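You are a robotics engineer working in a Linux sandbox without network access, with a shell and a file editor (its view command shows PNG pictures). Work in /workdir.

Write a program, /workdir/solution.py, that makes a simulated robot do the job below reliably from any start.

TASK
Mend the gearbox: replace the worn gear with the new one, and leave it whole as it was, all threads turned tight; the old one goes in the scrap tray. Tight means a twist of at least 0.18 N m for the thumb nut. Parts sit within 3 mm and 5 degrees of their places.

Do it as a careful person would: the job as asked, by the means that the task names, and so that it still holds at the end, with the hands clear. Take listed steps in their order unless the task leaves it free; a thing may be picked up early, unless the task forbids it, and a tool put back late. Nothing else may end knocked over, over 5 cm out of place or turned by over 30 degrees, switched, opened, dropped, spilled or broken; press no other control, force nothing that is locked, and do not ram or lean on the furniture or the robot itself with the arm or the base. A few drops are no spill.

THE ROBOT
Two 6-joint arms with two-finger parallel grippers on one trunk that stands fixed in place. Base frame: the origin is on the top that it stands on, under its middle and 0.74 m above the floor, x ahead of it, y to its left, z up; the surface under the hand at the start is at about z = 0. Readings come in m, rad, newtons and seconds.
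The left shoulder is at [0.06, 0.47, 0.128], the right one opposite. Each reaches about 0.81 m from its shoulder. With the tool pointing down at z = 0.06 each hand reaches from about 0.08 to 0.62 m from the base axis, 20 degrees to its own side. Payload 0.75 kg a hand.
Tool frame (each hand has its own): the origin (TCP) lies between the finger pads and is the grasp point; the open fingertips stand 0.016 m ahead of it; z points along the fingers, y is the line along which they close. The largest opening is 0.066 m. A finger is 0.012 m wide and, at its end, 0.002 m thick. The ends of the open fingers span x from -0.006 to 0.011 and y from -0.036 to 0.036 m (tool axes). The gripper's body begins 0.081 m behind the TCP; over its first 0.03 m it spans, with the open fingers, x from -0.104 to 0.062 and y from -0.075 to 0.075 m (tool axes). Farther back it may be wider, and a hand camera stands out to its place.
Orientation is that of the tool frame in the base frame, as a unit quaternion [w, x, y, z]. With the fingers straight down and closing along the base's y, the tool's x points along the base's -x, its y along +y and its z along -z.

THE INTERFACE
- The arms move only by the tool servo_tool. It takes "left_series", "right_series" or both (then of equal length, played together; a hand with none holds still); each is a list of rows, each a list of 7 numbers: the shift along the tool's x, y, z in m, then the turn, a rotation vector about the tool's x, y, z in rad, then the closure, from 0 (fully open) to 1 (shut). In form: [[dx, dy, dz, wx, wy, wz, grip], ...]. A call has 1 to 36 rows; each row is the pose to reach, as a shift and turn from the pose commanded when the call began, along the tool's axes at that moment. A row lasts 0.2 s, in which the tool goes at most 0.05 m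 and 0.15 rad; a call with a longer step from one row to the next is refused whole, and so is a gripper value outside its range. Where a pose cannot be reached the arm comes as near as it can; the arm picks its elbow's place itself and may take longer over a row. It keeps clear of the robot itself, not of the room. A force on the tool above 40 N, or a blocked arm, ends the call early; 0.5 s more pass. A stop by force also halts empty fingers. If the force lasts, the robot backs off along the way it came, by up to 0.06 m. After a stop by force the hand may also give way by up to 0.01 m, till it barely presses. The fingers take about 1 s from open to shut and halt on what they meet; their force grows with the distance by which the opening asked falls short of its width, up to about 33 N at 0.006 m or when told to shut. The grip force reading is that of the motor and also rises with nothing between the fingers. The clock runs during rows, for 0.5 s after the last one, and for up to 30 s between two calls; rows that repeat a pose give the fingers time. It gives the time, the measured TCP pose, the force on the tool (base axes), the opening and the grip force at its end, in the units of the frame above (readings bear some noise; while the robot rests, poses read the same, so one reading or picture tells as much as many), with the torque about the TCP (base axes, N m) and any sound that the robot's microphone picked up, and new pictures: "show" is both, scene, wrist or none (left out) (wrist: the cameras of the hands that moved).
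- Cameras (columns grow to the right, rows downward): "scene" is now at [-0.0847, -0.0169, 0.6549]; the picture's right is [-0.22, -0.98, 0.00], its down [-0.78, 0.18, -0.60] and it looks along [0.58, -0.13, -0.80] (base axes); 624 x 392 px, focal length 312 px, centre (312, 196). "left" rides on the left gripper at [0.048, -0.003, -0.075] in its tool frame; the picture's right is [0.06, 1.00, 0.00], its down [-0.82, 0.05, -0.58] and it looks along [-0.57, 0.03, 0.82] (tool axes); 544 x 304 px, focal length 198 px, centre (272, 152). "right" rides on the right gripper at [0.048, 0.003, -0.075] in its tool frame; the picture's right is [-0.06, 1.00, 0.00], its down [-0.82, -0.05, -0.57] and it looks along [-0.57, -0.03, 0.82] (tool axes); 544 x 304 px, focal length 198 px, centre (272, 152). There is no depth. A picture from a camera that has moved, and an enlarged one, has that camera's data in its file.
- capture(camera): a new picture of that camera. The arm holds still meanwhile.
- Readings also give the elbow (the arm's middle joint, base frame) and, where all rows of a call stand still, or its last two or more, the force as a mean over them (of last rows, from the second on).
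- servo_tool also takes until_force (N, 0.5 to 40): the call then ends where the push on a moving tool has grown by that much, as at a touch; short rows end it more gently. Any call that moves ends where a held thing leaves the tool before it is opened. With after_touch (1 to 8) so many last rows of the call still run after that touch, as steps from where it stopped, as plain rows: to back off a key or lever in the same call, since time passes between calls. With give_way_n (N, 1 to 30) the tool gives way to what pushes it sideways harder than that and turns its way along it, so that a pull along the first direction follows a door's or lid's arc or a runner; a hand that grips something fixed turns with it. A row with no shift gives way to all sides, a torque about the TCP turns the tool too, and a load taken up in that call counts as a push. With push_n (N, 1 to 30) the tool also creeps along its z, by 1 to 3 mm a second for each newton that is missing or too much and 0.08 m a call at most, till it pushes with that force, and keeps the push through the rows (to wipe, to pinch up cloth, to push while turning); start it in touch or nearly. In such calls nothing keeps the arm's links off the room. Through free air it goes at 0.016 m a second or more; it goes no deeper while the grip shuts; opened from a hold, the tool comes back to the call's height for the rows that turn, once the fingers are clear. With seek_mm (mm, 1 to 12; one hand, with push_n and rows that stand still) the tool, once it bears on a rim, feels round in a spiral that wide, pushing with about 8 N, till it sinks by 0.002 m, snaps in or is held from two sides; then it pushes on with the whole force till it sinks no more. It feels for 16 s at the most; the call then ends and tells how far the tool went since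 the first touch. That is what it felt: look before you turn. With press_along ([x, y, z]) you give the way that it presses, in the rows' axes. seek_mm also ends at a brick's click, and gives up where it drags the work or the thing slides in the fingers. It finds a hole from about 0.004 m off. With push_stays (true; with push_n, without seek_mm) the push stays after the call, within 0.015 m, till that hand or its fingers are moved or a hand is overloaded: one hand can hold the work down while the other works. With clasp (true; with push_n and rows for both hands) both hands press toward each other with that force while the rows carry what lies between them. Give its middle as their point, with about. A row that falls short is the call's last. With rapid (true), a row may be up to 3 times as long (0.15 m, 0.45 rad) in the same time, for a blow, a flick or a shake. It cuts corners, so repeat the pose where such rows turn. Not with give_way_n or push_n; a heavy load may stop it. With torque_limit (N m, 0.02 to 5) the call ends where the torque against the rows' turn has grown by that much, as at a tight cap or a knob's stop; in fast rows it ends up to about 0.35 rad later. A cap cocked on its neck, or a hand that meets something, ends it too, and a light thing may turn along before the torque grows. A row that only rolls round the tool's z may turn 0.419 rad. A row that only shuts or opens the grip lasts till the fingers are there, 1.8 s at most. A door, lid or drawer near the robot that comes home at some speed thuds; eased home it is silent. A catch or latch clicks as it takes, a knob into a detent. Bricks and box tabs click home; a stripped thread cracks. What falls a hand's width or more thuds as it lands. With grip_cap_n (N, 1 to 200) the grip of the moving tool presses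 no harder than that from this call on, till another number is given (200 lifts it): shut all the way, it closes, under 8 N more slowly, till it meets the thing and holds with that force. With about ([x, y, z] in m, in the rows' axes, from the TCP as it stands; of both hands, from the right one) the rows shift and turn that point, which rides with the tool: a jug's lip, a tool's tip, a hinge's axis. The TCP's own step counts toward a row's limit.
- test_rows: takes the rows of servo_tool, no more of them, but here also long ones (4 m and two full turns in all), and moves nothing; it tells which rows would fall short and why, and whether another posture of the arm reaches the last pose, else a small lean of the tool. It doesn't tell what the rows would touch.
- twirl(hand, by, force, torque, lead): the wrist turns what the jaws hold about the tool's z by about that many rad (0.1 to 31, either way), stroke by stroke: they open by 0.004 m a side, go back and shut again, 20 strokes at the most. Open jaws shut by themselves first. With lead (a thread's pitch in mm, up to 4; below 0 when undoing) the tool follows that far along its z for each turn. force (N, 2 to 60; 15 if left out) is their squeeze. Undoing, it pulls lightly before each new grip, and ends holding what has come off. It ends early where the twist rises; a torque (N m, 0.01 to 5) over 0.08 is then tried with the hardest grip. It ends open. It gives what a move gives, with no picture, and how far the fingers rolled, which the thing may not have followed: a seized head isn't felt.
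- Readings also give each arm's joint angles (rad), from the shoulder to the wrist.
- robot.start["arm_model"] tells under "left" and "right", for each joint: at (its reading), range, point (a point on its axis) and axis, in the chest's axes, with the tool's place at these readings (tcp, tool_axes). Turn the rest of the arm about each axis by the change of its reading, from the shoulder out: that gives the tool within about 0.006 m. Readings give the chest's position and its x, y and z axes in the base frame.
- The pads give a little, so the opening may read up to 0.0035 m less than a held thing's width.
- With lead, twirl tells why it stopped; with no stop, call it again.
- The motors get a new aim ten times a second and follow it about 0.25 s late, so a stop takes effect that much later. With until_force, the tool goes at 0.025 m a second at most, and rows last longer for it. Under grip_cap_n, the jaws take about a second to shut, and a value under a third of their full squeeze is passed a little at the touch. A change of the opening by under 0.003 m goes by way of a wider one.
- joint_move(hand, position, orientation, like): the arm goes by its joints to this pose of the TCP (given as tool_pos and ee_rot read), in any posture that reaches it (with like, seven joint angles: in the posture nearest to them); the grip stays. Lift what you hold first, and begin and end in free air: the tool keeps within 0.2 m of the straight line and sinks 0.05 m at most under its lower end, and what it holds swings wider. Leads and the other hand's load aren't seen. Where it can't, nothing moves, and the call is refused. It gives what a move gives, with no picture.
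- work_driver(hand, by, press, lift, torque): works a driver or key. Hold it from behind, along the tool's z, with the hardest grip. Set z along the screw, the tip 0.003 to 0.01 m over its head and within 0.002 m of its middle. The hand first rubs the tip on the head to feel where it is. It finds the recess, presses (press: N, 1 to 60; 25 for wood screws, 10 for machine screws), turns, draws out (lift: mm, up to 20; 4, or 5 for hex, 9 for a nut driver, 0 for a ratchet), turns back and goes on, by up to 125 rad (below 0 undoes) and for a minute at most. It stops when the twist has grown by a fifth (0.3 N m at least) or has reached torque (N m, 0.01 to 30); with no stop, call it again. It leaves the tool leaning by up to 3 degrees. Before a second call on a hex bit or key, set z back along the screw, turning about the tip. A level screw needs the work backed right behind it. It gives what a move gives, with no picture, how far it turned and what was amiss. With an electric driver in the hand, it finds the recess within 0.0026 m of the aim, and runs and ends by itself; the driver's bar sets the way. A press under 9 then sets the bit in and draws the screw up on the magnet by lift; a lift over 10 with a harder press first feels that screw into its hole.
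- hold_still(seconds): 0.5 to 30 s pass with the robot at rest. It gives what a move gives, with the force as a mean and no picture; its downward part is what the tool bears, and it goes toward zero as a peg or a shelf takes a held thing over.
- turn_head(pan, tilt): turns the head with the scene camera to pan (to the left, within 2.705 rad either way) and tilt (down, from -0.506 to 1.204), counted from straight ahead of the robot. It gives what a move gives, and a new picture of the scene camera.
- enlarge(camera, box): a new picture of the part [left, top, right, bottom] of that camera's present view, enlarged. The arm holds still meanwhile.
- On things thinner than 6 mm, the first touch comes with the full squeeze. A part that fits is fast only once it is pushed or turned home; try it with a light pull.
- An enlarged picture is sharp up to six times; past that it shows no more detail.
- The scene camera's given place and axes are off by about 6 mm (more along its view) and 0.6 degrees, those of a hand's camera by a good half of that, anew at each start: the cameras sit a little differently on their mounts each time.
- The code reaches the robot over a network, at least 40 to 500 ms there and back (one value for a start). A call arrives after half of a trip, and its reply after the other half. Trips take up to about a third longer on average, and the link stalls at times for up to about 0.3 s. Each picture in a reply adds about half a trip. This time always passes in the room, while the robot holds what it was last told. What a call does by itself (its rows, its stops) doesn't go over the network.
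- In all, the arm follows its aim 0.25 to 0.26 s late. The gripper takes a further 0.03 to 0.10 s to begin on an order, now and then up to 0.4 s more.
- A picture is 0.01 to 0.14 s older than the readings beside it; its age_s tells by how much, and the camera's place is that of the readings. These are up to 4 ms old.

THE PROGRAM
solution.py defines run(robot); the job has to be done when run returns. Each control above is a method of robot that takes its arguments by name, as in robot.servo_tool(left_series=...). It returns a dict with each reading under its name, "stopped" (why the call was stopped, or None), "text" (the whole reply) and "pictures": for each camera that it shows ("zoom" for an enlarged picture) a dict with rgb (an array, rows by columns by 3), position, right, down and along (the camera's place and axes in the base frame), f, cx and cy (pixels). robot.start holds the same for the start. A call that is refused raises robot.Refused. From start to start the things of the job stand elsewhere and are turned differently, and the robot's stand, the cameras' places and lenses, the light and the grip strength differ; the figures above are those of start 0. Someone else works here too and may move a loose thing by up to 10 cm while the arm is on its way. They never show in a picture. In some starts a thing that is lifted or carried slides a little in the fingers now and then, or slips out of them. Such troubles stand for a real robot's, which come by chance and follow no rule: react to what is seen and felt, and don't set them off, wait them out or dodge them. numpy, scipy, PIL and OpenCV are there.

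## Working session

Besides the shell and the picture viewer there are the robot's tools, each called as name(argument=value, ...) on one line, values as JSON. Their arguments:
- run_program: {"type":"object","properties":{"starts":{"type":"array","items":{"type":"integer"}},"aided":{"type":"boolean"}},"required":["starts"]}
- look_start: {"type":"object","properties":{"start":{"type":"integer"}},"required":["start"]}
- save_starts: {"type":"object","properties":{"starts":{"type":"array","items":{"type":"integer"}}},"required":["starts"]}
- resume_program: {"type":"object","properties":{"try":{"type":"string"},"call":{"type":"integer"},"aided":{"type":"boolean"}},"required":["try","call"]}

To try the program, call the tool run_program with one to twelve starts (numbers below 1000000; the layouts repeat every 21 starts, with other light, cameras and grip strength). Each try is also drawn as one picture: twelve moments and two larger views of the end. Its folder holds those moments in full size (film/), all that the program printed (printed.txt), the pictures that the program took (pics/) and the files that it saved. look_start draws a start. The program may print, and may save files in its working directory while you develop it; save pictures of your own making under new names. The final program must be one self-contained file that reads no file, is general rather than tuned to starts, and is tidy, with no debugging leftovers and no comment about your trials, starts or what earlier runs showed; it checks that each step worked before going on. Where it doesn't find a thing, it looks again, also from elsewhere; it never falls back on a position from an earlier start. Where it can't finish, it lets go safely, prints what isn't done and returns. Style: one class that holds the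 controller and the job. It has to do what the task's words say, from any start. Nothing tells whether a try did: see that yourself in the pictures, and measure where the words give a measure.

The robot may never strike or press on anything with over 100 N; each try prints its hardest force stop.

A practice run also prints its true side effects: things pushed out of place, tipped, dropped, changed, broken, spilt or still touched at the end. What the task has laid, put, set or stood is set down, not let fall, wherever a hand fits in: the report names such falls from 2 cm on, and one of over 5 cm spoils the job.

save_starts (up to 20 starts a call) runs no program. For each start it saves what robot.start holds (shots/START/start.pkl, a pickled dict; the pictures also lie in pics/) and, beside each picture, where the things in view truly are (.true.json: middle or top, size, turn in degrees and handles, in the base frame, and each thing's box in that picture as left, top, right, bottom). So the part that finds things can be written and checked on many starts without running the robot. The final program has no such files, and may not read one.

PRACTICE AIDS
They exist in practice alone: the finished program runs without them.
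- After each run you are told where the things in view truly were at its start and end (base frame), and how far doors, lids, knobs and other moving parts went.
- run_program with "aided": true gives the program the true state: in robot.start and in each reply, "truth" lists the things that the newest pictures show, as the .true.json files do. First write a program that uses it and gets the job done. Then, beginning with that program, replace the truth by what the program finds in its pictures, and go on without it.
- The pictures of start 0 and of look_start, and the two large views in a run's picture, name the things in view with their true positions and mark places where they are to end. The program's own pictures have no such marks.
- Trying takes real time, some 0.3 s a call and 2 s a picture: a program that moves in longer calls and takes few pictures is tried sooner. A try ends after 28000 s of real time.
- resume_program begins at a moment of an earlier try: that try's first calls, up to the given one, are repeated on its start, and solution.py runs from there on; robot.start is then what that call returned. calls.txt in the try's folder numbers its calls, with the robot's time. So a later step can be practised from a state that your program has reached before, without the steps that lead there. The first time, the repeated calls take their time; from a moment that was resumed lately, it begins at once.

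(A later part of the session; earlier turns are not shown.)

```bash
cd /workdir; cat src/a_head.py
```

```text
"""Replaces the worn gear of a gearbox and closes the gearbox again."""
import cv2
import numpy as np
from numpy.linalg import inv, norm
from scipy.spatial import ConvexHull
from scipy.spatial.transform import Rotation

UP = np.array([0.0, 0.0, 1.0])
FLIP = np.diag([1.0, -1.0, -1.0, 1.0])
DARK, ANY, LINE = 1, 0, 2  # Kinds of edge: darker inside, any step, thin dark line.


def frame(place=(0, 0, 0), turn=(0, 0, 0)):
    pose = np.eye(4)
    pose[:3, :3], pose[:3, 3] = Rotation.from_rotvec(turn).as_matrix(), place
    return pose


def spin(angle):
    return frame(turn=angle * UP)


def shifted(pose, shift):
    return frame(shift) @ pose


def apply(pose, points):
    return np.asarray(points, float) @ pose[:3, :3].T + pose[:3, 3]


def offset(goal, pose):
    """The shift and the rotation vector, in base axes, that take pose to goal."""
    turn = Rotation.from_matrix(goal[:3, :3] @ pose[:3, :3].T).as_rotvec()
    return np.r_[goal[:3, 3] - pose[:3, 3], turn]


def moved(pose, step):
    result = frame(pose[:3, 3] + step[:3], step[3:])
    result[:3, :3] = result[:3, :3] @ pose[:3, :3]
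    return result


def yaw(pose):
    return np.arctan2(pose[1, 0], pose[0, 0])


def tilt(pose):
    return np.arccos(np.clip(pose[2, 2], -1, 1))


def wrap(angle, period=2 * np.pi):
    return (angle + period / 2) % period - period / 2


def chain(corners, step, kind):
    """Edge samples (point, tangent, kind) along a line of corners."""
    rows = []
    for a, b in zip(np.array(corners[:-1], float), np.array(corners[1:], float)):
        count = max(1, round(norm(b - a) / step))
        rows += [[*(a + (b - a) * (i + 0.5) / count), *((b - a) / norm(b - a)), kind] for i in range(count)]
    return np.array(rows)


def loop(corners, z, step, kind=ANY):
    return chain([(x, y, z) for x, y in [*corners, corners[0]]], step, kind)


def oblong(x0, x1, y):
    return [(x0, -y), (x1, -y), (x1, y), (x0, y)]


def star(count, profile, x=0.0):
    """An outline that repeats a profile of (radius, sideways offset) count times round (x, 0)."""
    return [(x + r * np.cos(a) - s * np.sin(a), r * np.sin(a) + s * np.cos(a))
            for a in np.arange(count) * 2 * np.pi / count for r, s in profile]


def ring(radius, z, x=0.0, count=24, kind=ANY):
    return loop(star(count, [(radius / np.cos(np.pi / count), 0)], x), z, 1.0, kind)


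def prism(corners, z0, z1):
    return np.array([(x, y, z) for x, y in corners for z in (z0, z1)])


def drum(radius, z0, z1, x=0.0):
    return prism(star(12, [(radius, 0)], x), z0, z1)


def faces(points):
    return np.unique(ConvexHull(points).equations.round(6), axis=0)


def project(view, points):
    local = (np.asarray(points, float) - view["pose"][:3, 3]) @ view["pose"][:3, :3]
    return view["centre"] + view["f"] * local[..., :2] / np.maximum(local[..., 2:], 1e-3)


def sample(image, pixels):
    """Values of an image at rows of pixel positions; zero outside it."""
    return cv2.remap(image, (pixels - 0.5).astype(np.float32), None, cv2.INTER_LINEAR)


TEETH = star(22, [(0.01935, -0.00145), (0.0212, -0.0012), (0.0233, -0.0004),
                  (0.0233, 0.0004), (0.0212, 0.0012), (0.01935, 0.00145)])
LOBES = np.array(star(12, [(0.013, 0), (0.0115, 0.00308)]))
LID = [(x, y, 0.046) for x, y in oblong(-0.0642, 0.0642, 0.029)]
GEAR = dict(
    edges=[ring(0.0075, 0.026, count=36), ring(0.0032, 0.026), ring(0.0076, 0.010)],
    teeth=[loop(TEETH, 0.010, 0.002)],
    solids=[drum(0.0235, 0, 0.010), drum(0.0077, 0.010, 0.026)],
    seat=(0.034, 0, 0.018), entry=0.032, pitch=np.pi / 11, width=0.015, hold=(0.002, 0, 0.029), radius=0.024,
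    middle=0.01, leans=[0, 0.3])

# Each part in its own frame: the origin is the middle of its underside. The seat is its place in the
# housing, entry the height above that at which its bore meets the shaft, hold the point where the tool grips it.
PARTS = {
    "thumb nut": dict(
        edges=[ring(0.0033, 0.016)],
        teeth=[loop(0.955 * LOBES, 0.016, 0.0012), loop(LOBES, 0.005, 0.0012)],
        solids=[drum(0.0122, 0.005, 0.015), drum(0.007, 0, 0.005)],
        seat=(0, 0, 0.058), entry=0.014, pitch=np.pi / 6, width=0.026, hold=(0, 0, 0.019), radius=0.013,
        tint=(-0.95, -0.02, 0.06), middle=0.01),
    "cover": dict(
        edges=[chain((LID + LID)[i:i + 2], 0.002, ANY if i % 2 else DARK) for i in range(4)] + [ring(0.004, 0.046)],
        teeth=[],
        solids=[prism(oblong(-0.064, 0.064, 0.029), 0, 0.046)],
        seat=(0, 0, 0.012), entry=0.017, pitch=np.pi, width=0.058, hold=(0, 0, 0.045), radius=0.071,
        tint=(-0.9, -0.03, 0.09), middle=0.03),
    "double gear": dict(
        edges=[ring(0.0084, 0.036, count=36), ring(0.0032, 0.0362), ring(0.0086, 0.0226)],
        teeth=[loop(TEETH, 0.0226, 0.002)],
        solids=[drum(0.0135, 0, 0.013), drum(0.0235, 0.013, 0.0226), drum(0.0087, 0.0226, 0.036)],
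        seat=(0, 0, 0.018), entry=0.054, pitch=np.pi / 11, width=0.017, hold=(0.002, 0, 0.0415), radius=0.024,
        tint=(-0.7, -0.3, 0.35), middle=0.022),
    "worn gear": dict(GEAR, tint=(-0.7, 0.15, -0.22)),
    "new gear": dict(GEAR, tint=(-0.15, 0, 0)),
}

# The housing's origin lies on the table under the stud; its x points away from the motor.
HOUSING = dict(
    edges=[loop(oblong(-0.0599, 0.0599, 0.0247), 0.0138, 0.002, LINE),
           loop(oblong(-0.155, 0.072, 0.036), 0.0105, 0.004, DARK),
           ring(0.0064, 0.046, -0.034), ring(0.0018, 0.050, -0.034, 16),
           ring(0.0018, 0.050, 0.034, 16), ring(0.002, 0.0718, 0, 16)],
    solids=[prism(oblong(-0.155, 0.072, 0.036), 0, 0.0102), drum(0.022, -0.152, -0.068, 0.035)[:, ::-1],
            drum(0.0135, 0.031, 0.041, -0.034), drum(0.0065, 0.016, 0.046, -0.034),
            drum(0.003, 0.016, 0.072), drum(0.003, 0.016, 0.050, 0.034)])
GEARBOX = dict(
    edges=[HOUSING["edges"][1]] + [rows + np.r_[PARTS[name]["seat"], 0, 0, 0, 0]
                                   for name in ("cover", "thumb nut") for rows in (PARTS[name]["teeth"] or PARTS[name]["edges"][:4])],
    solids=HOUSING["solids"][:2] + [PARTS[name]["solids"][0] + PARTS[name]["seat"] for name in ("cover", "thumb nut")],
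    tint=(-1.1, -0.03, 0.09), middle=0.04, pitch=2 * np.pi)
TRAY = dict(
    edges=[loop(oblong(-0.0545, 0.0545, 0.0445), 0.028, 0.003)],
    solids=[prism(oblong(-0.055, 0.055, 0.045), 0, 0.028)],
    tint=(-0.73, 0.85, 0), middle=0.014, pitch=np.pi)
CUP = dict(
    edges=[ring(0.0435, 0.112, count=48), ring(0.03, 0, count=36)],
    solids=[np.vstack([drum(0.031, 0, 0), drum(0.046, 0.112, 0.112)])],
    tint=(-0.95, 0.15, -0.2), middle=0.045, pitch=0.0)
BLOCK = dict(
    edges=[loop(oblong(-0.0295, 0.0295, 0.0295), 0.008, 0.002)],
    solids=[prism(oblong(-0.0295, 0.0295, 0.0295), 0, 0.008), drum(0.004, 0.008, 0.03)],
    tint=(-0.42, 0.18, -0.26), middle=0.010, pitch=np.pi / 2)
BOARD = [(-0.21, -0.0965, 0.0), (0.21, -0.0965, 0.0), (0.21, 0.06, 0.265), (-0.21, 0.06, 0.265)]
LEAFLET = dict(
    edges=[chain(BOARD + BOARD[:1], 0.006, ANY)],
    solids=[np.vstack([BOARD, (-0.21, 0.0965, 0), (0.21, 0.0965, 0)])],
    tint=(-0.2, 0, 0), middle=0.11, pitch=2 * np.pi)
SHAPES = {**PARTS, "housing": HOUSING, "gearbox": GEARBOX, "tray": TRAY, "cup": CUP, "block": BLOCK, "leaflet": LEAFLET,
          "trunk": dict(solids=[drum(0.05, 0, 0.03), np.vstack([drum(0.025, 0.03, 0.03), drum(0.025, 0.5, 0.5, -0.12)])])}

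# The table's plane in cells of 2 mm.
GRID = np.dstack(np.broadcast_arrays(np.arange(0.76, -0.06, -0.002)[:, None], np.arange(0.44, -0.56, -0.002), 0.0))


class GearboxMender:
    """Controls both arms and the cameras, and does the job with them."""

    HANDS = ("left", "right")
    JOINTS = [0, 1, 3, 4, 5, 6]
    PLAY = np.array([4.0, 13.0, 4.0, 2.0, 1.5, 4.0]) * 1e-3  # How far friction keeps each joint behind its aim.
    OPENING = 0.066
    PADS = frame((0.002, 0, 0.010))

    def __init__(self, robot):
        self.robot = robot
        self.random = np.random.default_rng(0)
        self.arms = {hand: self.describe_arm(hand) for hand in self.HANDS}
        self.lenses = {name: self.as_view(picture) for name, picture in robot.start["pictures"].items()}
        self.q, self.reading = {}, {}
        self.note(robot.start)
        for hand, arm in self.arms.items():
            arm["mount"] = inv(self.tool(hand)) @ self.lenses[hand]["pose"]
            self.trust_reading(hand)
        self.hulls = {name: [faces(points) for points in shape["solids"]] for name, shape in SHAPES.items()}
        self.place = {"trunk": frame()}  # Where each thing that is not in a hand was last seen.
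        self.held = {}  # For each hand that holds a part: its name and its pose in the tool frame.
        self.fitted = dict.fromkeys(["worn gear", "double gear", "cover", "thumb nut"], 0.0)  # Height above the seat.
        self.pan, self.scene_shift = None, np.zeros(3)
        self.relay = None  # The spot that is kept free for handing the worn gear over.
        self.turned = dict.fromkeys(PARTS, 0.0)  # How each part is to be turned in the housing.
```

```bash
cd /workdir; cat src/b_arm.py
```

```text
    # ---------------------------------------------------------------- arm model

    def describe_arm(self, hand):
        start = self.robot.start
        model = start["arm_model"][hand]
        at, limits, points, axes = (np.array(model[key])[self.JOINTS] for key in ("at", "range", "point", "axis"))
        tool = frame(np.add(model["tcp"], start["chest position"]),
                     Rotation.from_matrix(np.transpose(model["tool_axes"])).as_rotvec())
        return dict(at=at, limits=limits.T, points=points + start["chest position"], tool=tool,
                    axes=axes / norm(axes, axis=1)[:, None], closure=0.0, lag=np.zeros(6),
                    error=np.zeros(9), doubt=np.diag([0.04] * 6 + [0.004] * 3) ** 2)

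    def forward(self, hand, q):
        """The tool's pose, its Jacobian and the joints' places for these joint angles."""
        arm = self.arms[hand]
        turns = Rotation.from_rotvec(arm["axes"] * (q - arm["at"])[:, None]).as_matrix()
        link, points, axes = np.eye(4), [], []
        for point, axis, turn in zip(arm["points"], arm["axes"], turns):
            points.append(link[:3, :3] @ point + link[:3, 3])
            axes.append(link[:3, :3] @ axis)
            link[:3, :3] = link[:3, :3] @ turn
            link[:3, 3] = points[-1] - link[:3, :3] @ point
        pose, points, axes = link @ arm["tool"], np.array(points), np.array(axes)
        return pose, np.vstack([np.cross(axes, pose[:3, 3] - points).T, axes.T]), points

    def inverse(self, hand, goal, q):
        low, high = self.arms[hand]["limits"] + [[0, 0, 0.25, 0, 0, -9], [0, 0, 0, 0, 0, 9]]
        for _ in range(30):
            pose, jacobian, _ = self.forward(hand, q)
            miss = offset(goal, pose)
            if np.abs(miss).max() < 1e-5:
                break
            step = np.linalg.solve(jacobian.T @ jacobian + 1e-5 * np.eye(6), jacobian.T @ miss)
            q = np.clip(q + step * min(1, 0.4 / np.abs(step).max()), low, high)
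        return q

    def tool(self, hand, q=None):
        """Where the tool truly is at these joint readings, as far as the cameras have told."""
        error = self.arms[hand]["error"]
        return shifted(self.forward(hand, (self.q[hand] if q is None else q) + error[:6])[0], error[6:])

    def joints_for(self, hand, goal, near=None):
        """The joint readings that put the tool at goal, or as near as it comes."""
        arm = self.arms[hand]
        seed = arm["at"] if near is None else near
        q = self.inverse(hand, shifted(goal, -arm["error"][6:]), seed + arm["error"][:6]) - arm["error"][:6]
        if near is None:
            q[5] = wrap(q[5])
        return np.clip(q, *arm["limits"])

    def reaches(self, hand, goal):
        return np.abs(offset(goal, self.tool(hand, self.joints_for(hand, goal)))).max() < 0.001

    def learn_error(self, hand, rows, miss, noise, point):
        """Kalman update of the joints' offsets from some rows of the offset of a point fixed to the tool."""
        arm = self.arms[hand]
        pose, jacobian, _ = self.forward(hand, self.q[hand] + arm["error"][:6])
        jacobian[:3] += np.cross(jacobian[3:].T, point - pose[:3, 3]).T
        effect = np.hstack([jacobian, np.eye(6, 3)])[rows]
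        gain = arm["doubt"] @ effect.T @ inv(effect @ arm["doubt"] @ effect.T + np.diag(noise) ** 2)
        arm["error"] += gain @ miss
        arm["doubt"] -= gain @ effect @ arm["doubt"]

    def trust_reading(self, hand):
        """Whatever the tool's true lean, its place is within some millimetres of the reading."""
        place = self.tool(hand)[:3, 3]
        self.learn_error(hand, [0, 1, 2], self.forward(hand, self.q[hand])[0][:3, 3] - place, [0.006] * 3, place)

    def shoulder(self, hand):
        return self.arms[hand]["points"][1]

    def outward(self, hand, point):
        way = (point - self.shoulder(hand)) * (1, 1, 0)
        return way / norm(way)

    def facing(self, hand, point):
        """The level frame at a point whose x points at the shoulder, as the unrolled tool's x does."""
        way = self.outward(hand, point)
        return frame(point, np.arctan2(-way[1], -way[0]) * UP)

    def leaned(self, hand, pose, angle):
        """The tool's pose with the fingers leaned away from the shoulder, about their pads."""
        turn = angle * np.cross(self.outward(hand, pose[:3, 3]), UP)
        return moved(pose @ self.PADS, np.r_[0, 0, 0, turn]) @ inv(self.PADS)

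    def clearance(self, hand, q, skip=(), tips=True):
        """How far the arm stays from the table and the known things on it; with tips, also the fingertips and their load."""
        pose, (_, shoulder, elbow, _, wrist, _) = self.tool(hand, q), self.forward(hand, q)[2]
        bend = moved(frame(), np.r_[0, 0, 0, -0.197 * np.cross(UP, self.outward(hand, wrist))])
        corner = shoulder + 0.98 * apply(bend, elbow - shoulder)
        links = [(shoulder, corner, 0.022), (corner, elbow, 0.035), (elbow, wrist, 0.03),
                 (wrist, apply(pose, (0, 0, -0.11)), 0.035)]
        side = max(self.gap(hand), 0.03) / 2
        body = [(-0.094, 0, -0.095), (-0.094, 0, -0.125), (-0.055, 0, -0.095), (0.052, 0, -0.085)]
        body += [(x, y, -0.095) for x in (-0.02, 0.02) for y in (-0.065, -0.03, 0.03, 0.065)]
        body += [(0.003, s * (side + y), z) for s in (-1, 1) for y, z in ((0.012, -0.05), (0.002, -0.02))]
        body += [(0.003, s * (side - 0.006), 0.004) for s in (-1, 1) if tips]
        balls = [np.c_[np.linspace(a, b, 10), np.full(10, radius)] for a, b, radius in links]
        balls.append(np.c_[apply(pose, body), np.full(len(body), 0.012)])
        if tips and hand in self.held:
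            name, grasp = self.held[hand]
            corners = np.vstack(PARTS[name]["solids"])
            corners = apply(pose @ grasp, np.vstack([corners * (x, 1, 1) for x in (0, 0.5, 1)]))
            balls.append(np.c_[corners, np.zeros(len(corners))])
        balls = np.vstack(balls)
        room = np.minimum(self.distances(balls[:, :3], self.place.keys() - set(skip)), balls[:, 2] + 0.02)
        return (room - balls[:, 3]).min()

    def distances(self, points, names):
        room = np.ones(len(points))
        for name in names:
            local = apply(inv(self.place[name]), points)
            for planes in self.hulls[name]:
                room = np.minimum(room, (local @ planes[:, :3].T + planes[:, 3]).max(1))
        return room

    # ---------------------------------------------------------------- motion

    def note(self, reply):
        self.reading = reply
        for hand in self.HANDS:
            w, x, y, z = reply[hand + "_ee_rot"]
            pose = frame(reply[hand + "_tool_pos"], Rotation.from_quat([x, y, z, w]).as_rotvec())
            self.q[hand] = self.inverse(hand, pose, np.array(reply[hand + "_joint angles"])[self.JOINTS])

    def gap(self, hand):
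        return self.reading[hand + "_finger_gap"]

    def play(self, hand, path, touch=False, **options):
        """Runs through joint readings, aiming ahead of each joint by as much as its friction holds it back.

        With touch, the tool may be held short by something, and is then known to press on it."""
        arm, lag = self.arms[hand], np.zeros(6)
        path = list(path)
        while path:
            start = self.q[hand]
            last, aim, rows = start, start + arm["lag"], []
            origin, reached = inv(self.forward(hand, aim)[0]), np.zeros(6)
            while path and len(rows) < 30:
                going = np.abs(path[0] - last) > 0.15 * self.PLAY + 2e-4
                lag = np.where(going, np.sign(path[0] - last) * self.PLAY, lag)
                last = np.where(going, path.pop(0), last)
                step = offset(origin @ self.forward(hand, last + lag)[0], np.eye(4))
                if norm(step[3:]) > 2.6 and rows:
                    path.insert(0, last)
                    break
                count = int(max(norm((step - reached)[:3]) / 0.048, norm((step - reached)[3:]) / 0.145)) + 1
                rows += [[*row, arm["closure"]] for row in np.linspace(reached, step, count + 1)[1:].tolist()]
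                aim, reached = last + lag, step
            self.note(self.robot.servo_tool(**{hand + "_series": rows}, **options))
            arm["lag"] = aim - self.q[hand]
            if self.reading["stopped"]:
                arm["lag"] = np.zeros(6)
                return False
            if not touch:
                went = np.abs(self.q[hand] - start) > 0.003
                arm["lag"] = np.where(went, lag, np.clip(arm["lag"], -self.PLAY, self.PLAY))
        return True

    def line(self, hand, q, goal, step):
        """Joint readings along a straight line from q to goal, easing in and out."""
        start = self.tool(hand, q)
        way = offset(goal, start)
        count = int(1.5 * max(norm(way[:3]) / step, norm(way[3:]) / 0.11)) + 1
        path = [q]
        for share in np.linspace(0, 1, count + 1)[1:]:
            path.append(self.joints_for(hand, moved(start, way * share ** 2 * (3 - 2 * share)), path[-1]))
        return path[1:]

    def swing(self, hand, start, end):
        """Joint readings along an even change of all joints, easing in and out."""
        poses = [self.tool(hand, q) for q in np.linspace(start, end, 13)]
        steps = np.array([offset(b, a) for a, b in zip(poses, poses[1:])])
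        count = int(18 * max(norm(steps[:, :3], axis=1).max() / 0.035, norm(steps[:, 3:], axis=1).max() / 0.125)) + 1
        return [start + (end - start) * share ** 2 * (3 - 2 * share) for share in np.linspace(0, 1, count + 1)[1:]]

    def slide(self, hand, goal, step=0.02, **options):
        return self.play(hand, self.line(hand, self.q[hand], goal, step), **options)

    def rise(self, hand, height, step=0.02, **options):
        return self.slide(hand, shifted(self.tool(hand), height * UP), step, **options)

    def lifted(self, hand, q, height):
        """The joint readings with the tool raised to a height, and leaned as far as its reach demands."""
        pose = self.tool(hand, q)
        if height <= pose[2, 3]:
            return q
        for lean in np.arange(0, 1.3, 0.1):
            goal = self.leaned(hand, shifted(pose, (height - pose[2, 3]) * UP), lean)
            if self.reaches(hand, goal):
                break
        return self.joints_for(hand, goal, q)

    def route(self, hand, start, end):
        """The lowest way up, across and down that is clear of the things. Gives the room on it and its corners."""
        ends, routes = np.array([self.tool(hand, q)[:3, 3] for q in (start, end)]), []
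        for height in np.arange(ends[:, 2].min(), 0.42, 0.015):
            a, b = self.lifted(hand, start, height), self.lifted(hand, end, height)
            way = [q for q in (*np.linspace(start, a, 5), *np.linspace(a, b, 16), *np.linspace(b, end, 5))
                   if norm((self.tool(hand, q)[:3, 3] - ends) * (4, 4, 1), axis=1).min() > 0.03]
            routes.append((min([self.clearance(hand, q) for q in way], default=1.0), [start, a, b, end]))
            if routes[-1][0] > 0.018:
                break
        most = max(room for room, _ in routes)
        return next(route for route in routes if route[0] >= most - 0.002)

    def travel(self, hand, goal):
        room, corners = self.route(hand, self.q[hand], self.joints_for(hand, goal))
        if room < -0.008:
            raise RuntimeError(f"the {hand} arm has no free way")
        if not self.play(hand, [q for a, b in zip(corners, corners[1:]) for q in self.swing(hand, a, b)]):
            raise RuntimeError(f"the {hand} arm was stopped on its way")

    def home(self, hand):
        place = self.shoulder(hand) * (1, 0.87, 0) + (0.33, 0, 0.24 if hand == "left" else 0.34)
        return self.facing(hand, place) @ FLIP

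    def retire(self, hand):
        """Takes an arm out of the way of the other one and of the scene camera."""
        if norm(offset(self.home(hand), self.tool(hand))[:3]) < 0.04:
            return
        if len(self.place) == 1:
            raised = self.lifted(hand, self.q[hand], self.home(hand)[2, 3])
            self.play(hand, self.swing(hand, self.q[hand], raised))
        self.travel(hand, self.home(hand))

    def trim(self, hand, point, shift, turn=0.0, rows=1, **options):
        """Shifts a point that rides with the tool a little, by the outer joints alone, which have little friction.

        A brief roll on the way makes the robot solve its own pose afresh, and so more exactly."""
        pose, jacobian, _ = self.forward(hand, self.q[hand] + self.arms[hand]["error"][:6])
        jacobian[:3] += np.cross(jacobian[3:].T, point - pose[:3, 3]).T
        aims = [0, 1, 2, 5] if shift[2] else [0, 1, 5]
        step = np.zeros(6)
        step[-len(aims):] = np.linalg.solve(jacobian[aims, -len(aims):], np.r_[shift, 0, 0, turn][aims])
        path = [self.q[hand] + step * (row + 1) / rows + np.eye(6)[5] * 0.04 * ((rows - row) % 2) for row in range(rows)]
        return self.play(hand, path + [self.q[hand] + step], **options)

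    def settle(self, hand, goal, point=(0, 0, 0), within=0.0008):
        """Brings the tool to goal, most exactly at a point given in the tool frame."""
        for attempt in range(8):
            pose = self.tool(hand)
            miss, turn = apply(goal, point) - apply(pose, point), offset(goal, pose)[3:]
            miss[2] *= abs(miss[2]) > 0.0015
            if attempt < 2 and (norm(miss[:2]) > 0.004 or abs(miss[2]) > 0.008 or norm(turn[:2]) > 0.025):
                self.slide(hand, goal, 0.012)
            elif norm(miss[:2]) > within or abs(miss[2]) > 0.002 or abs(turn[2]) > 0.02:
                self.trim(hand, apply(pose, point), miss * (1, 1, 0.7), turn[2])
            else:
                break

    def jaws(self, hand, opening, force=None):
        """Opens the fingers to a width, or with a force shuts them on what lies between them."""
        arm = self.arms[hand]
        if np.any(np.abs(arm["lag"]) > 1.2 * self.PLAY):
            self.play(hand, [self.q[hand]])
        arm["closure"] = float(np.clip(1 - opening / self.OPENING, 0, 1))
        row = [0, 0, 0, 0, 0, 0, arm["closure"]]
        self.note(self.robot.servo_tool(**{hand + "_series": [row]}, **({"grip_cap_n": force} if force else {})))
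```

```bash
cd /workdir; cat src/c_eye.py src/d_survey.py
```

```text
    # ---------------------------------------------------------------- pictures

    @staticmethod
    def as_view(picture):
        axes = np.transpose([picture[key] for key in ("right", "down", "along")])
        rgb = picture["rgb"].astype(np.float32)
        return dict(rgb=rgb, f=picture["f"], centre=np.array([picture["cx"], picture["cy"]], float),
                    pose=frame(picture["position"], Rotation.from_matrix(axes).as_rotvec()),
                    tone=np.log(rgb.mean(2) + 12), fingers=[])

    def finger_shapes(self, hand):
        side = self.gap(hand) / 2 + 0.0004
        corners = np.array([(-0.0025, side, 0.016), (0.0075, side, 0.016), (0.0075, side + 0.002, 0.016),
                            (-0.0025, side + 0.002, 0.016), (-0.011, side, -0.045), (0.024, side + 0.016, -0.045),
                            (0.010, side, -0.045), (0.024, side + 0.03, -0.045), (-0.011, side + 0.03, -0.045)])
        return [apply(self.tool(hand), corners * (1, s, 1)) for s in (-1, 1)]

    def look(self, camera, points=None):
        """A new picture, enlarged to what surrounds the points if any are given."""
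        lens = self.lenses[camera]
        if camera in self.HANDS:
            lens["pose"] = self.tool(camera) @ self.arms[camera]["mount"]
        size = np.array(lens["tone"].shape[::-1])
        box = np.array([[0, 0], size])
        if points is not None:
            pixels = np.clip(project(lens, points), 0, size)
            half = size / 2 * np.clip((np.ptp(pixels, axis=0) / size).max(), 1 / 6, 1)
            middle = np.clip((pixels.min(0) + pixels.max(0)) / 2, half, size - half)
            box = np.array([middle - half, middle + half]).round()
        if np.ptp(box[:, 0]) > 0.9 * size[0]:
            view = self.as_view(self.robot.capture(camera=camera)["pictures"][camera])
        else:
            view = self.as_view(self.robot.enlarge(camera=camera, box=box.astype(int).ravel().tolist())["pictures"]["zoom"])
        return dict(view, pose=lens["pose"], fingers=self.finger_shapes(camera) if camera in self.HANDS else [])

    def surround(self, name, pose, margin):
        corners = apply(pose, np.vstack(SHAPES[name]["solids"]))
        return np.vstack([corners + margin * way for way in np.vstack([np.eye(3)[:2], -np.eye(3)[:2]])])

    @staticmethod
    def unhidden(view, bodies, margin=0.0015):
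        """A mask of the pixels that none of these bodies covers."""
        mask = np.ones(view["tone"].shape, np.uint8)
        mask[:2], mask[-2:], mask[:, :2], mask[:, -2:] = 0, 0, 0, 0
        for points in bodies:
            outline = cv2.convexHull(np.clip(project(view, points), -9000, 9000).astype(np.int32))
            rim = margin * view["f"] / norm(points - view["pose"][:3, 3], axis=1).max()
            cv2.fillConvexPoly(mask, outline, 0)
            cv2.polylines(mask, [outline], True, 0, int(2 * rim) + 1)
        return mask.astype(np.float32)

    @staticmethod
    def visible(edges, hulls, eye):
        """The edge samples that the thing's own solids leave in view. Only outlines keep their dark side."""
        points, seen = edges[:, :3], np.ones(len(edges), bool)
        for planes in hulls:
            height, slope = points @ planes[:, :3].T + planes[:, 3] + 0.0004, (eye - points) @ planes[:, :3].T
            crossing = -height / np.where(np.abs(slope) < 1e-9, 1e-9, slope)
            enter, leave = np.where(slope < 0, crossing, 0).max(1), np.where(slope >= 0, crossing, 1).min(1)
            seen &= np.maximum(enter, 0) >= leave
        edges = edges.copy()
        near_side = (np.cross(edges[:, 3:6], UP) * (eye - points)).sum(1) > 0
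        edges[near_side & (edges[:, 6] == DARK), 6] = ANY
        return edges[seen]

    @staticmethod
    def imaged(view, edges, pose):
        """The edge samples' pixels, their outward normals, and how far a step of the pose moves them that way."""
        points = apply(pose, edges[:, :3])
        pixels = project(view, points)
        along = project(view, points + 1e-5 * edges[:, 3:6] @ pose[:3, :3].T) - pixels
        normals = along[:, ::-1] * (-1, 1) / (norm(along, axis=1)[:, None] + 1e-12)
        push = np.stack([((project(view, points + 1e-6 * way) - pixels) * normals).sum(1) / 1e-6
                         for way in np.eye(3)], 1)
        return pixels, normals, np.hstack([push, np.cross(points - pose[:3, 3], push)])

    def search(self, view, mask, edges, pose, spread):
        """Tries many poses within spread of pose, from blurred to sharp, and gives the best matching one."""
        scale = view["f"] / norm(pose[:3, 3] - view["pose"][:3, 3])
        edges = edges[self.random.permutation(len(edges))[:160]]
        _, normals, slopes = self.imaged(view, edges, pose)
        effect = slopes.T @ slopes / len(edges)
        coarse = max(1.2, 0.05 * scale * norm(edges[:, :3].std(0)))
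        cells = np.sqrt(np.linalg.det(np.eye(6) + effect * np.outer(spread, spread) * (1.2 / coarse) ** 2))
        steps = self.random.uniform(-1, 1, (int(np.clip(10 * cells, 600, 30000)), 6)) * spread
        steps[0] = 0
        arms = edges[:, :3] @ pose[:3, :3].T
        for blur in np.geomspace(coarse, np.clip(0.0003 * scale, 0.8, coarse), 6)[[0, 0, 1, 2, 3, 4, 5]]:
            smooth = cv2.GaussianBlur(view["tone"], (0, 0), blur)
            field = np.dstack(np.gradient(smooth)[::-1]) * 2.5 * blur
            field *= (mask / (norm(field, axis=2) + 0.08))[..., None]
            score = []
            for batch in np.array_split(steps, len(steps) // 3000 + 1):
                turns = Rotation.from_rotvec(batch[:, 3:]).as_matrix().transpose(0, 2, 1)
                found = sample(field, project(view, arms @ turns + (pose[:3, 3] + batch[:, :3])[:, None]))
                across, strength = (found * normals).sum(2), np.hypot(found[..., 0], found[..., 1]) + 1e-6
                score.append(np.where(edges[:, 6] == DARK, across, 2 * across ** 2 / strength - strength).mean(1))
            best = steps[np.argsort(-np.concatenate(score))[:30]]
            jitter = np.linalg.cholesky(inv(effect * (2 / blur) ** 2 + np.diag((4 / spread) ** 2)))
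            steps = np.repeat(best, 30, 0) + self.random.normal(size=(900, 6)) @ jitter.T
            steps[::30] = best
        return moved(pose, best[0])

    @staticmethod
    def edge_offsets(view, edges, pixels, normals, reach, width):
        """For each sample, how far along its normal the nearest clear edge lies; NaN where there is none."""
        smooth = cv2.GaussianBlur(view["tone"], (0, 0), 0.7)
        across = np.arange(-reach - width, reach + width + 1)[None, :, None] * normals[:, None]
        tones = sum(sample(smooth, (pixels + side * normals[:, ::-1] * (1, -1))[:, None] + across)
                    for side in (-1.2, 0, 1.2)) / 3
        step = np.gradient(tones, axis=1)[:, width:-width]
        tones = cv2.GaussianBlur(tones, (0, 1), width * 0.35, sigmaY=1e-3)
        inner, middle, outer = tones[:, :-2 * width], tones[:, width:-width], tones[:, 2 * width:]
        groove = ((inner + outer) / 2 - middle - 0.25 * np.abs(inner - outer)) / 2
        clear = np.where(edges[:, 6:] == LINE, groove, np.where(edges[:, 6:] == DARK, step, np.abs(step)))
        a, b, c = clear[:, :-2], clear[:, 1:-1], clear[:, 2:]
        places = np.arange(1 - reach, reach)
        peaks = np.where((b >= c) & (b > a), b, 0)
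        pick = np.arange(len(edges)), np.argmax(np.minimum(peaks, 0.1) * np.exp(-(places / reach) ** 2) + 0.05 * peaks, 1)
        fine = np.clip(0.5 * (a - c)[pick] / np.minimum((a - 2 * b + c)[pick], -1e-9), -0.5, 0.5)
        return np.where(peaks[pick] > 0.012, places[pick[1]] + fine, np.nan)

    def match(self, view, edges, hulls, guess, spread, hidden=()):
        """Fits a thing's edges to a picture. Gives its pose and the share of the edges that were found there.

        Spread tells how far the guess may be off: sideways, in height, in tilt and in yaw."""
        spread = np.array(spread)[[0, 0, 1, 2, 2, 3]]
        mask = self.unhidden(view, [*view["fingers"], *hidden])

        def shown(pose):
            some = self.visible(edges, hulls, apply(inv(pose), view["pose"][:3, 3])) if hulls else edges
            return some[sample(mask, project(view, apply(pose, some[:, :3]))[None])[0] > 0.99] if len(some) else some

        some = shown(guess)
        if len(some) < 15:
            return guess, 0.0
        middle = np.r_[some[:, :3].mean(0), 0, 0, 0, 0]
        there, back = frame(middle[:3]), frame(-middle[:3])
        pose = self.search(view, mask, some - middle, guess @ there, spread)
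        scale = view["f"] / norm(pose[:3, 3] - view["pose"][:3, 3])
        for span in (0.0009, 0.0007, 0.0005, 0.0005, 0.0005):
            some, reach = shown(pose @ back) - middle, max(3, round(span * scale))
            if len(some) < 15:
                return guess, 0.0
            pixels, normals, slopes = self.imaged(view, some, pose)
            misses = self.edge_offsets(view, some, pixels, normals, reach, int(np.clip(0.0014 * scale, 2, 12)))
            found, soft, step = np.isfinite(misses), max(0.5, 0.2 * reach), np.zeros(6)
            slopes, misses, drift = slopes[found], misses[found], offset(pose, guess @ there)
            for _ in range(4):
                weighed = slopes.T * 0.3 / (soft * (1 + ((misses - slopes @ step) / soft) ** 2)) ** 2
                step = np.linalg.solve(weighed @ slopes + np.diag((2 / spread) ** 2),
                                       weighed @ misses - drift * (2 / spread) ** 2)
            pose = moved(pose, step)
        return pose @ back, np.sum(np.abs(misses - slopes @ step) < max(0.8, 0.0002 * scale)) / len(some)

    @staticmethod
    def best(match, spreads, good):
        """The best of the matches within ever wider spreads, up to the first one that is good."""
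        best = match(spreads[0])
        for spread in spreads[1:]:
            if best[1] < good:
                best = max(best, match(spread), key=lambda fit: fit[1] + 0.03 * (fit is best))
        return best

    def match_shape(self, view, name, guess, spread, hidden=()):
        edges = np.vstack(SHAPES[name]["edges"] + SHAPES[name].get("teeth", []))
        return self.match(view, edges, self.hulls[name], guess, spread, hidden)

    def calibrate(self, hand):
        """Finds where the hand's camera truly sits from where it sees the open fingertips."""
        side = self.OPENING / 2 + 0.0004
        tip = np.array([(0.0152, side + 0.0083, -0.012), (0.0075, side + 0.0016, 0.016), (0.0075, side, 0.016),
                        (-0.0025, side, 0.016), (-0.0054, side, -0.005)])
        edges = np.vstack([chain(tip[i:i + 2], 0.0012, DARK) for i in (0, 2, 3)]
                          + [chain(tip[i:i + 2][::-1] * (1, -1, 1), 0.0012, DARK) for i in (0, 2, 3)])
        pose = self.tool(hand)
        view = self.look(hand, apply(pose, [(x, y, 0.005) for x in (-0.03, 0.03) for y in (-0.052, 0.052)]))
        view["fingers"] = []
        seen, share = self.best(lambda spread: self.match(view, edges, None, pose, spread),
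                                [(reach, reach, 0.008, 0.008) for reach in (0.008, 0.011, 0.014)], 0.8)
        if share > 0.4:
            self.arms[hand]["mount"] = inv(seen) @ pose @ self.arms[hand]["mount"]

    # ---------------------------------------------------------------- looking over the table

    def solids(self, name, pose=None):
        return [apply(self.place[name] if pose is None else pose, points) for points in SHAPES[name]["solids"]]

    def covered(self, view, bodies, margin=0.0):
        """The cells of the table that these bodies hide in a picture."""
        return 1 - sample(self.unhidden(view, bodies, margin), project(view, GRID))

    def map_table(self, view):
        """Lays a picture onto the table's plane and adds the tints against the table, the roughness and the bare cells."""
        tone = sample(cv2.GaussianBlur(np.log(view["rgb"] + 12), (0, 0), 0.8), project(view, GRID))
        rough = norm(np.dstack(np.gradient(tone, axis=(0, 1))), axis=2)
        tint = tone @ np.array([[1 / 3, 1, 0], [1 / 3, -1, -1], [1 / 3, 0, 1]], np.float32)
        smooth = cv2.erode(((rough < 0.04) & (tone.min(2) > 0)).astype(np.uint8), np.ones((3, 3)))
        count, labels, stats, _ = cv2.connectedComponentsWithStats(smooth)
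        patches = [label for label in range(1, count) if stats[label, cv2.CC_STAT_AREA] > 1500]
        if not patches:
            raise RuntimeError("the table is not in view")
        tints = np.array([np.median(tint[labels == label], axis=0) for label in patches])
        main = np.argmax(stats[patches, cv2.CC_STAT_AREA] * np.exp(3 * tints[:, 0]))
        alike = np.all(np.abs(tints - tints[main]) < (0.35, 0.06, 0.08), axis=1)
        bare = np.isin(labels, np.array(patches)[alike]).astype(np.float32)
        weight = cv2.GaussianBlur(bare, (0, 0), 25)[..., None]
        table = (cv2.GaussianBlur(tint * bare[..., None], (0, 0), 25) + 1e-3 * tints[main]) / (weight + 1e-3)
        outline = cv2.convexHull(np.argwhere(bare)[:, ::-1].astype(np.int32))
        top = cv2.erode(cv2.fillConvexPoly(np.zeros_like(bare), outline, 1), np.ones((5, 5)), borderValue=0)
        return dict(view, tint=tint - table, rough=rough, bare=bare, top=top)

    def candidates(self, view, name):
        """The places on the table that look most like the thing, best first."""
        shape = SHAPES[name]
        bodies = [points for other in self.place for points in self.solids(other)]
        bodies += [drum(0.12, 0, 0.13) + self.shoulder(hand) * (1, 1, 0) for hand in self.HANDS]
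        unknown = (1 - view["bare"]) * (1 - self.covered(view, bodies + view["fingers"], 0.006))
        if shape["middle"] < 0.1:
            unknown *= view["top"]
        scatter = np.add((0.25, 0.08, 0.08), 0.35 * np.abs(shape["tint"]))
        like = np.exp(-(((view["tint"] - shape["tint"]) / scatter) ** 2).sum(2)) * unknown
        if norm(shape["tint"]) < 0.3:
            like *= np.minimum(view["rough"] / 0.15, 1)
        size = np.sqrt(np.prod(np.ptp(np.vstack(shape["solids"])[:, :2], axis=0))) / 0.002
        score, eye = cv2.GaussianBlur(like.astype(np.float32), (0, 0), size / 3), view["pose"][:3, 3]
        least = max(0.04, 0.3 * score.max())
        for _ in range(4):
            row, column = np.unravel_index(score.argmax(), score.shape)
            if score[row, column] < least:
                return
            yield (GRID[row, column] + (eye - GRID[row, column]) * shape["middle"] / eye[2]) * (1, 1, 0)
            cv2.circle(score, (int(column), int(row)), int(size), 0, -1)

    @staticmethod
    def resting_poses(name, spot, lean):
        """Poses in which the thing may rest at a spot, leaning by this much."""
        shape = SHAPES[name]
        for way in np.arange(8 if 0 < lean < np.pi else 1) * np.pi / 4:
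            for turn in np.linspace(0, shape["pitch"], int(shape["pitch"] / 0.6) + 1, endpoint=False):
                pose = frame(turn=(lean * np.cos(way), lean * np.sin(way), 0)) @ spin(turn)
                corners = apply(pose, np.vstack(shape["solids"]))
                yield shifted(pose, spot - (*apply(pose, shape["middle"] * UP)[:2], corners[:, 2].min()))

    def identify(self, camera, name, spot, table=None):
        """Fits the thing, turned any way, to a close picture of a spot. Gives its pose and how well it fits.

        With a map of the table, a pose counts the less, the more of the bare table it would hide."""
        shape = SHAPES[name]
        size = norm(np.vstack(shape["solids"])[:, :2], axis=1).max()
        view = self.look(camera, drum(1.3 * size + 0.025, 0, 2 * shape["middle"]) + spot)
        eye = view["pose"][:3, 3]
        nearer = [points for other in self.place if other != name and size < 0.1 for points in self.solids(other)
                  if norm((points.mean(0) - eye)[:2]) < norm((spot - eye)[:2]) and points[:, 2].max() > 0.035]

        def rated(guess, spread):
            pose, share = self.match_shape(view, name, guess, spread, nearer)
            if table:
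                covered = self.covered(table, self.solids(name, pose)) - self.covered(table, [])
                share -= 1.5 * (covered * table["bare"]).sum() / (covered.sum() + 1)
            return pose, share - 0.04 * (tilt(pose) > 0.12)

        fits, spread = [], np.array([0.012 + 0.3 * size, 0.005, 0.03, np.clip(shape["pitch"] / 2, 0.01, 0.3)])
        for lean in shape.get("leans", [0]):
            fits += [rated(pose, spread + (0, 0, 0.12 * (lean > 0), 0)) for pose in self.resting_poses(name, spot, lean)]
            if max(fit[1] for fit in fits) > 0.65:
                break
        for narrow, turn in ((0.6, 0), (0.6, shape["pitch"] / 2), (0.2, 0)):
            pose, _ = max(fits, key=lambda fit: fit[1])
            fits.append(rated(pose @ spin(turn), spread * (narrow, 1, 1, narrow)))
        return max(fits, key=lambda fit: fit[1])

    def find(self, name, table, camera="scene"):
        """Looks for a thing in a map of the table, and notes its place if it is there."""
        best = (None, 0.0)
        self.place.pop(name, None)
        for spot in self.candidates(table, name):
            best = max(best, self.identify(camera, name, spot, table), key=lambda fit: fit[1])
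            if best[1] > 0.55:
                break
        if best[1] > 0.4:
            self.place[name] = best[0]
        return name in self.place

    def see_table(self, pan=0.05):
        """Maps the table with the scene camera."""
        if pan == self.pan:
            return self.map_table(self.look("scene"))
        self.pan, view = pan, self.as_view(self.robot.turn_head(pan=pan, tilt=0.95)["pictures"]["scene"])
        self.lenses["scene"] = dict(view, pose=shifted(view["pose"], self.scene_shift))
        return self.map_table(self.lenses["scene"])

    def locate(self, name):
        """Searches the table for a thing: with the scene camera, turned this way and that, then with the left hand."""
        for hand in self.HANDS:
            self.retire(hand)
        if any(self.find(name, self.see_table(pan)) for pan in (0.05, -0.35, 0.4)):
            return
        for bearing, reach in ((-0.8, 0.4), (-1.25, 0.36), (-0.7, 0.46), (-1.0, 0.22)):
            spot = self.shoulder("left") * (1, 1, 0) + (reach * np.cos(bearing), reach * np.sin(bearing), 0.22)
            self.travel("left", self.facing("left", spot) @ FLIP)
            if self.find(name, self.map_table(self.look("left")), "left"):
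                return
        raise RuntimeError(f"the {name} was not found")

    def survey(self):
        """Finds the things on the table, and the arms' cameras on their mounts."""
        for hand in self.HANDS:
            self.retire(hand)
            self.jaws(hand, self.OPENING)
            self.calibrate(hand)
        table = self.see_table()
        for name in ("leaflet", "gearbox", "tray", "block", "cup", "new gear"):
            self.find(name, table)
        for name in ("leaflet", "cup"):
            if name not in self.place:
                self.find(name, self.see_table(-0.35))
        for name in ("gearbox", "tray"):
            if name not in self.place:
                self.locate(name)
        pose = self.place.pop("gearbox")
        self.set_housing(frame((*pose[:2, 3], 0), yaw(pose) * UP))
        self.survey_housing((0.035, 0.01, 0.08, 0.08))
        shift = (self.place["housing"] - pose)[:3, 3] * (1, 1, 0)
        self.scene_shift += shift
        self.lenses["scene"]["pose"] = shifted(self.lenses["scene"]["pose"], shift)
        for name in self.place.keys() - self.fitted.keys() - {"housing", "trunk"}:
            self.place[name] = shifted(self.place[name], shift)
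        if "new gear" not in self.place:
            self.locate("new gear")
```

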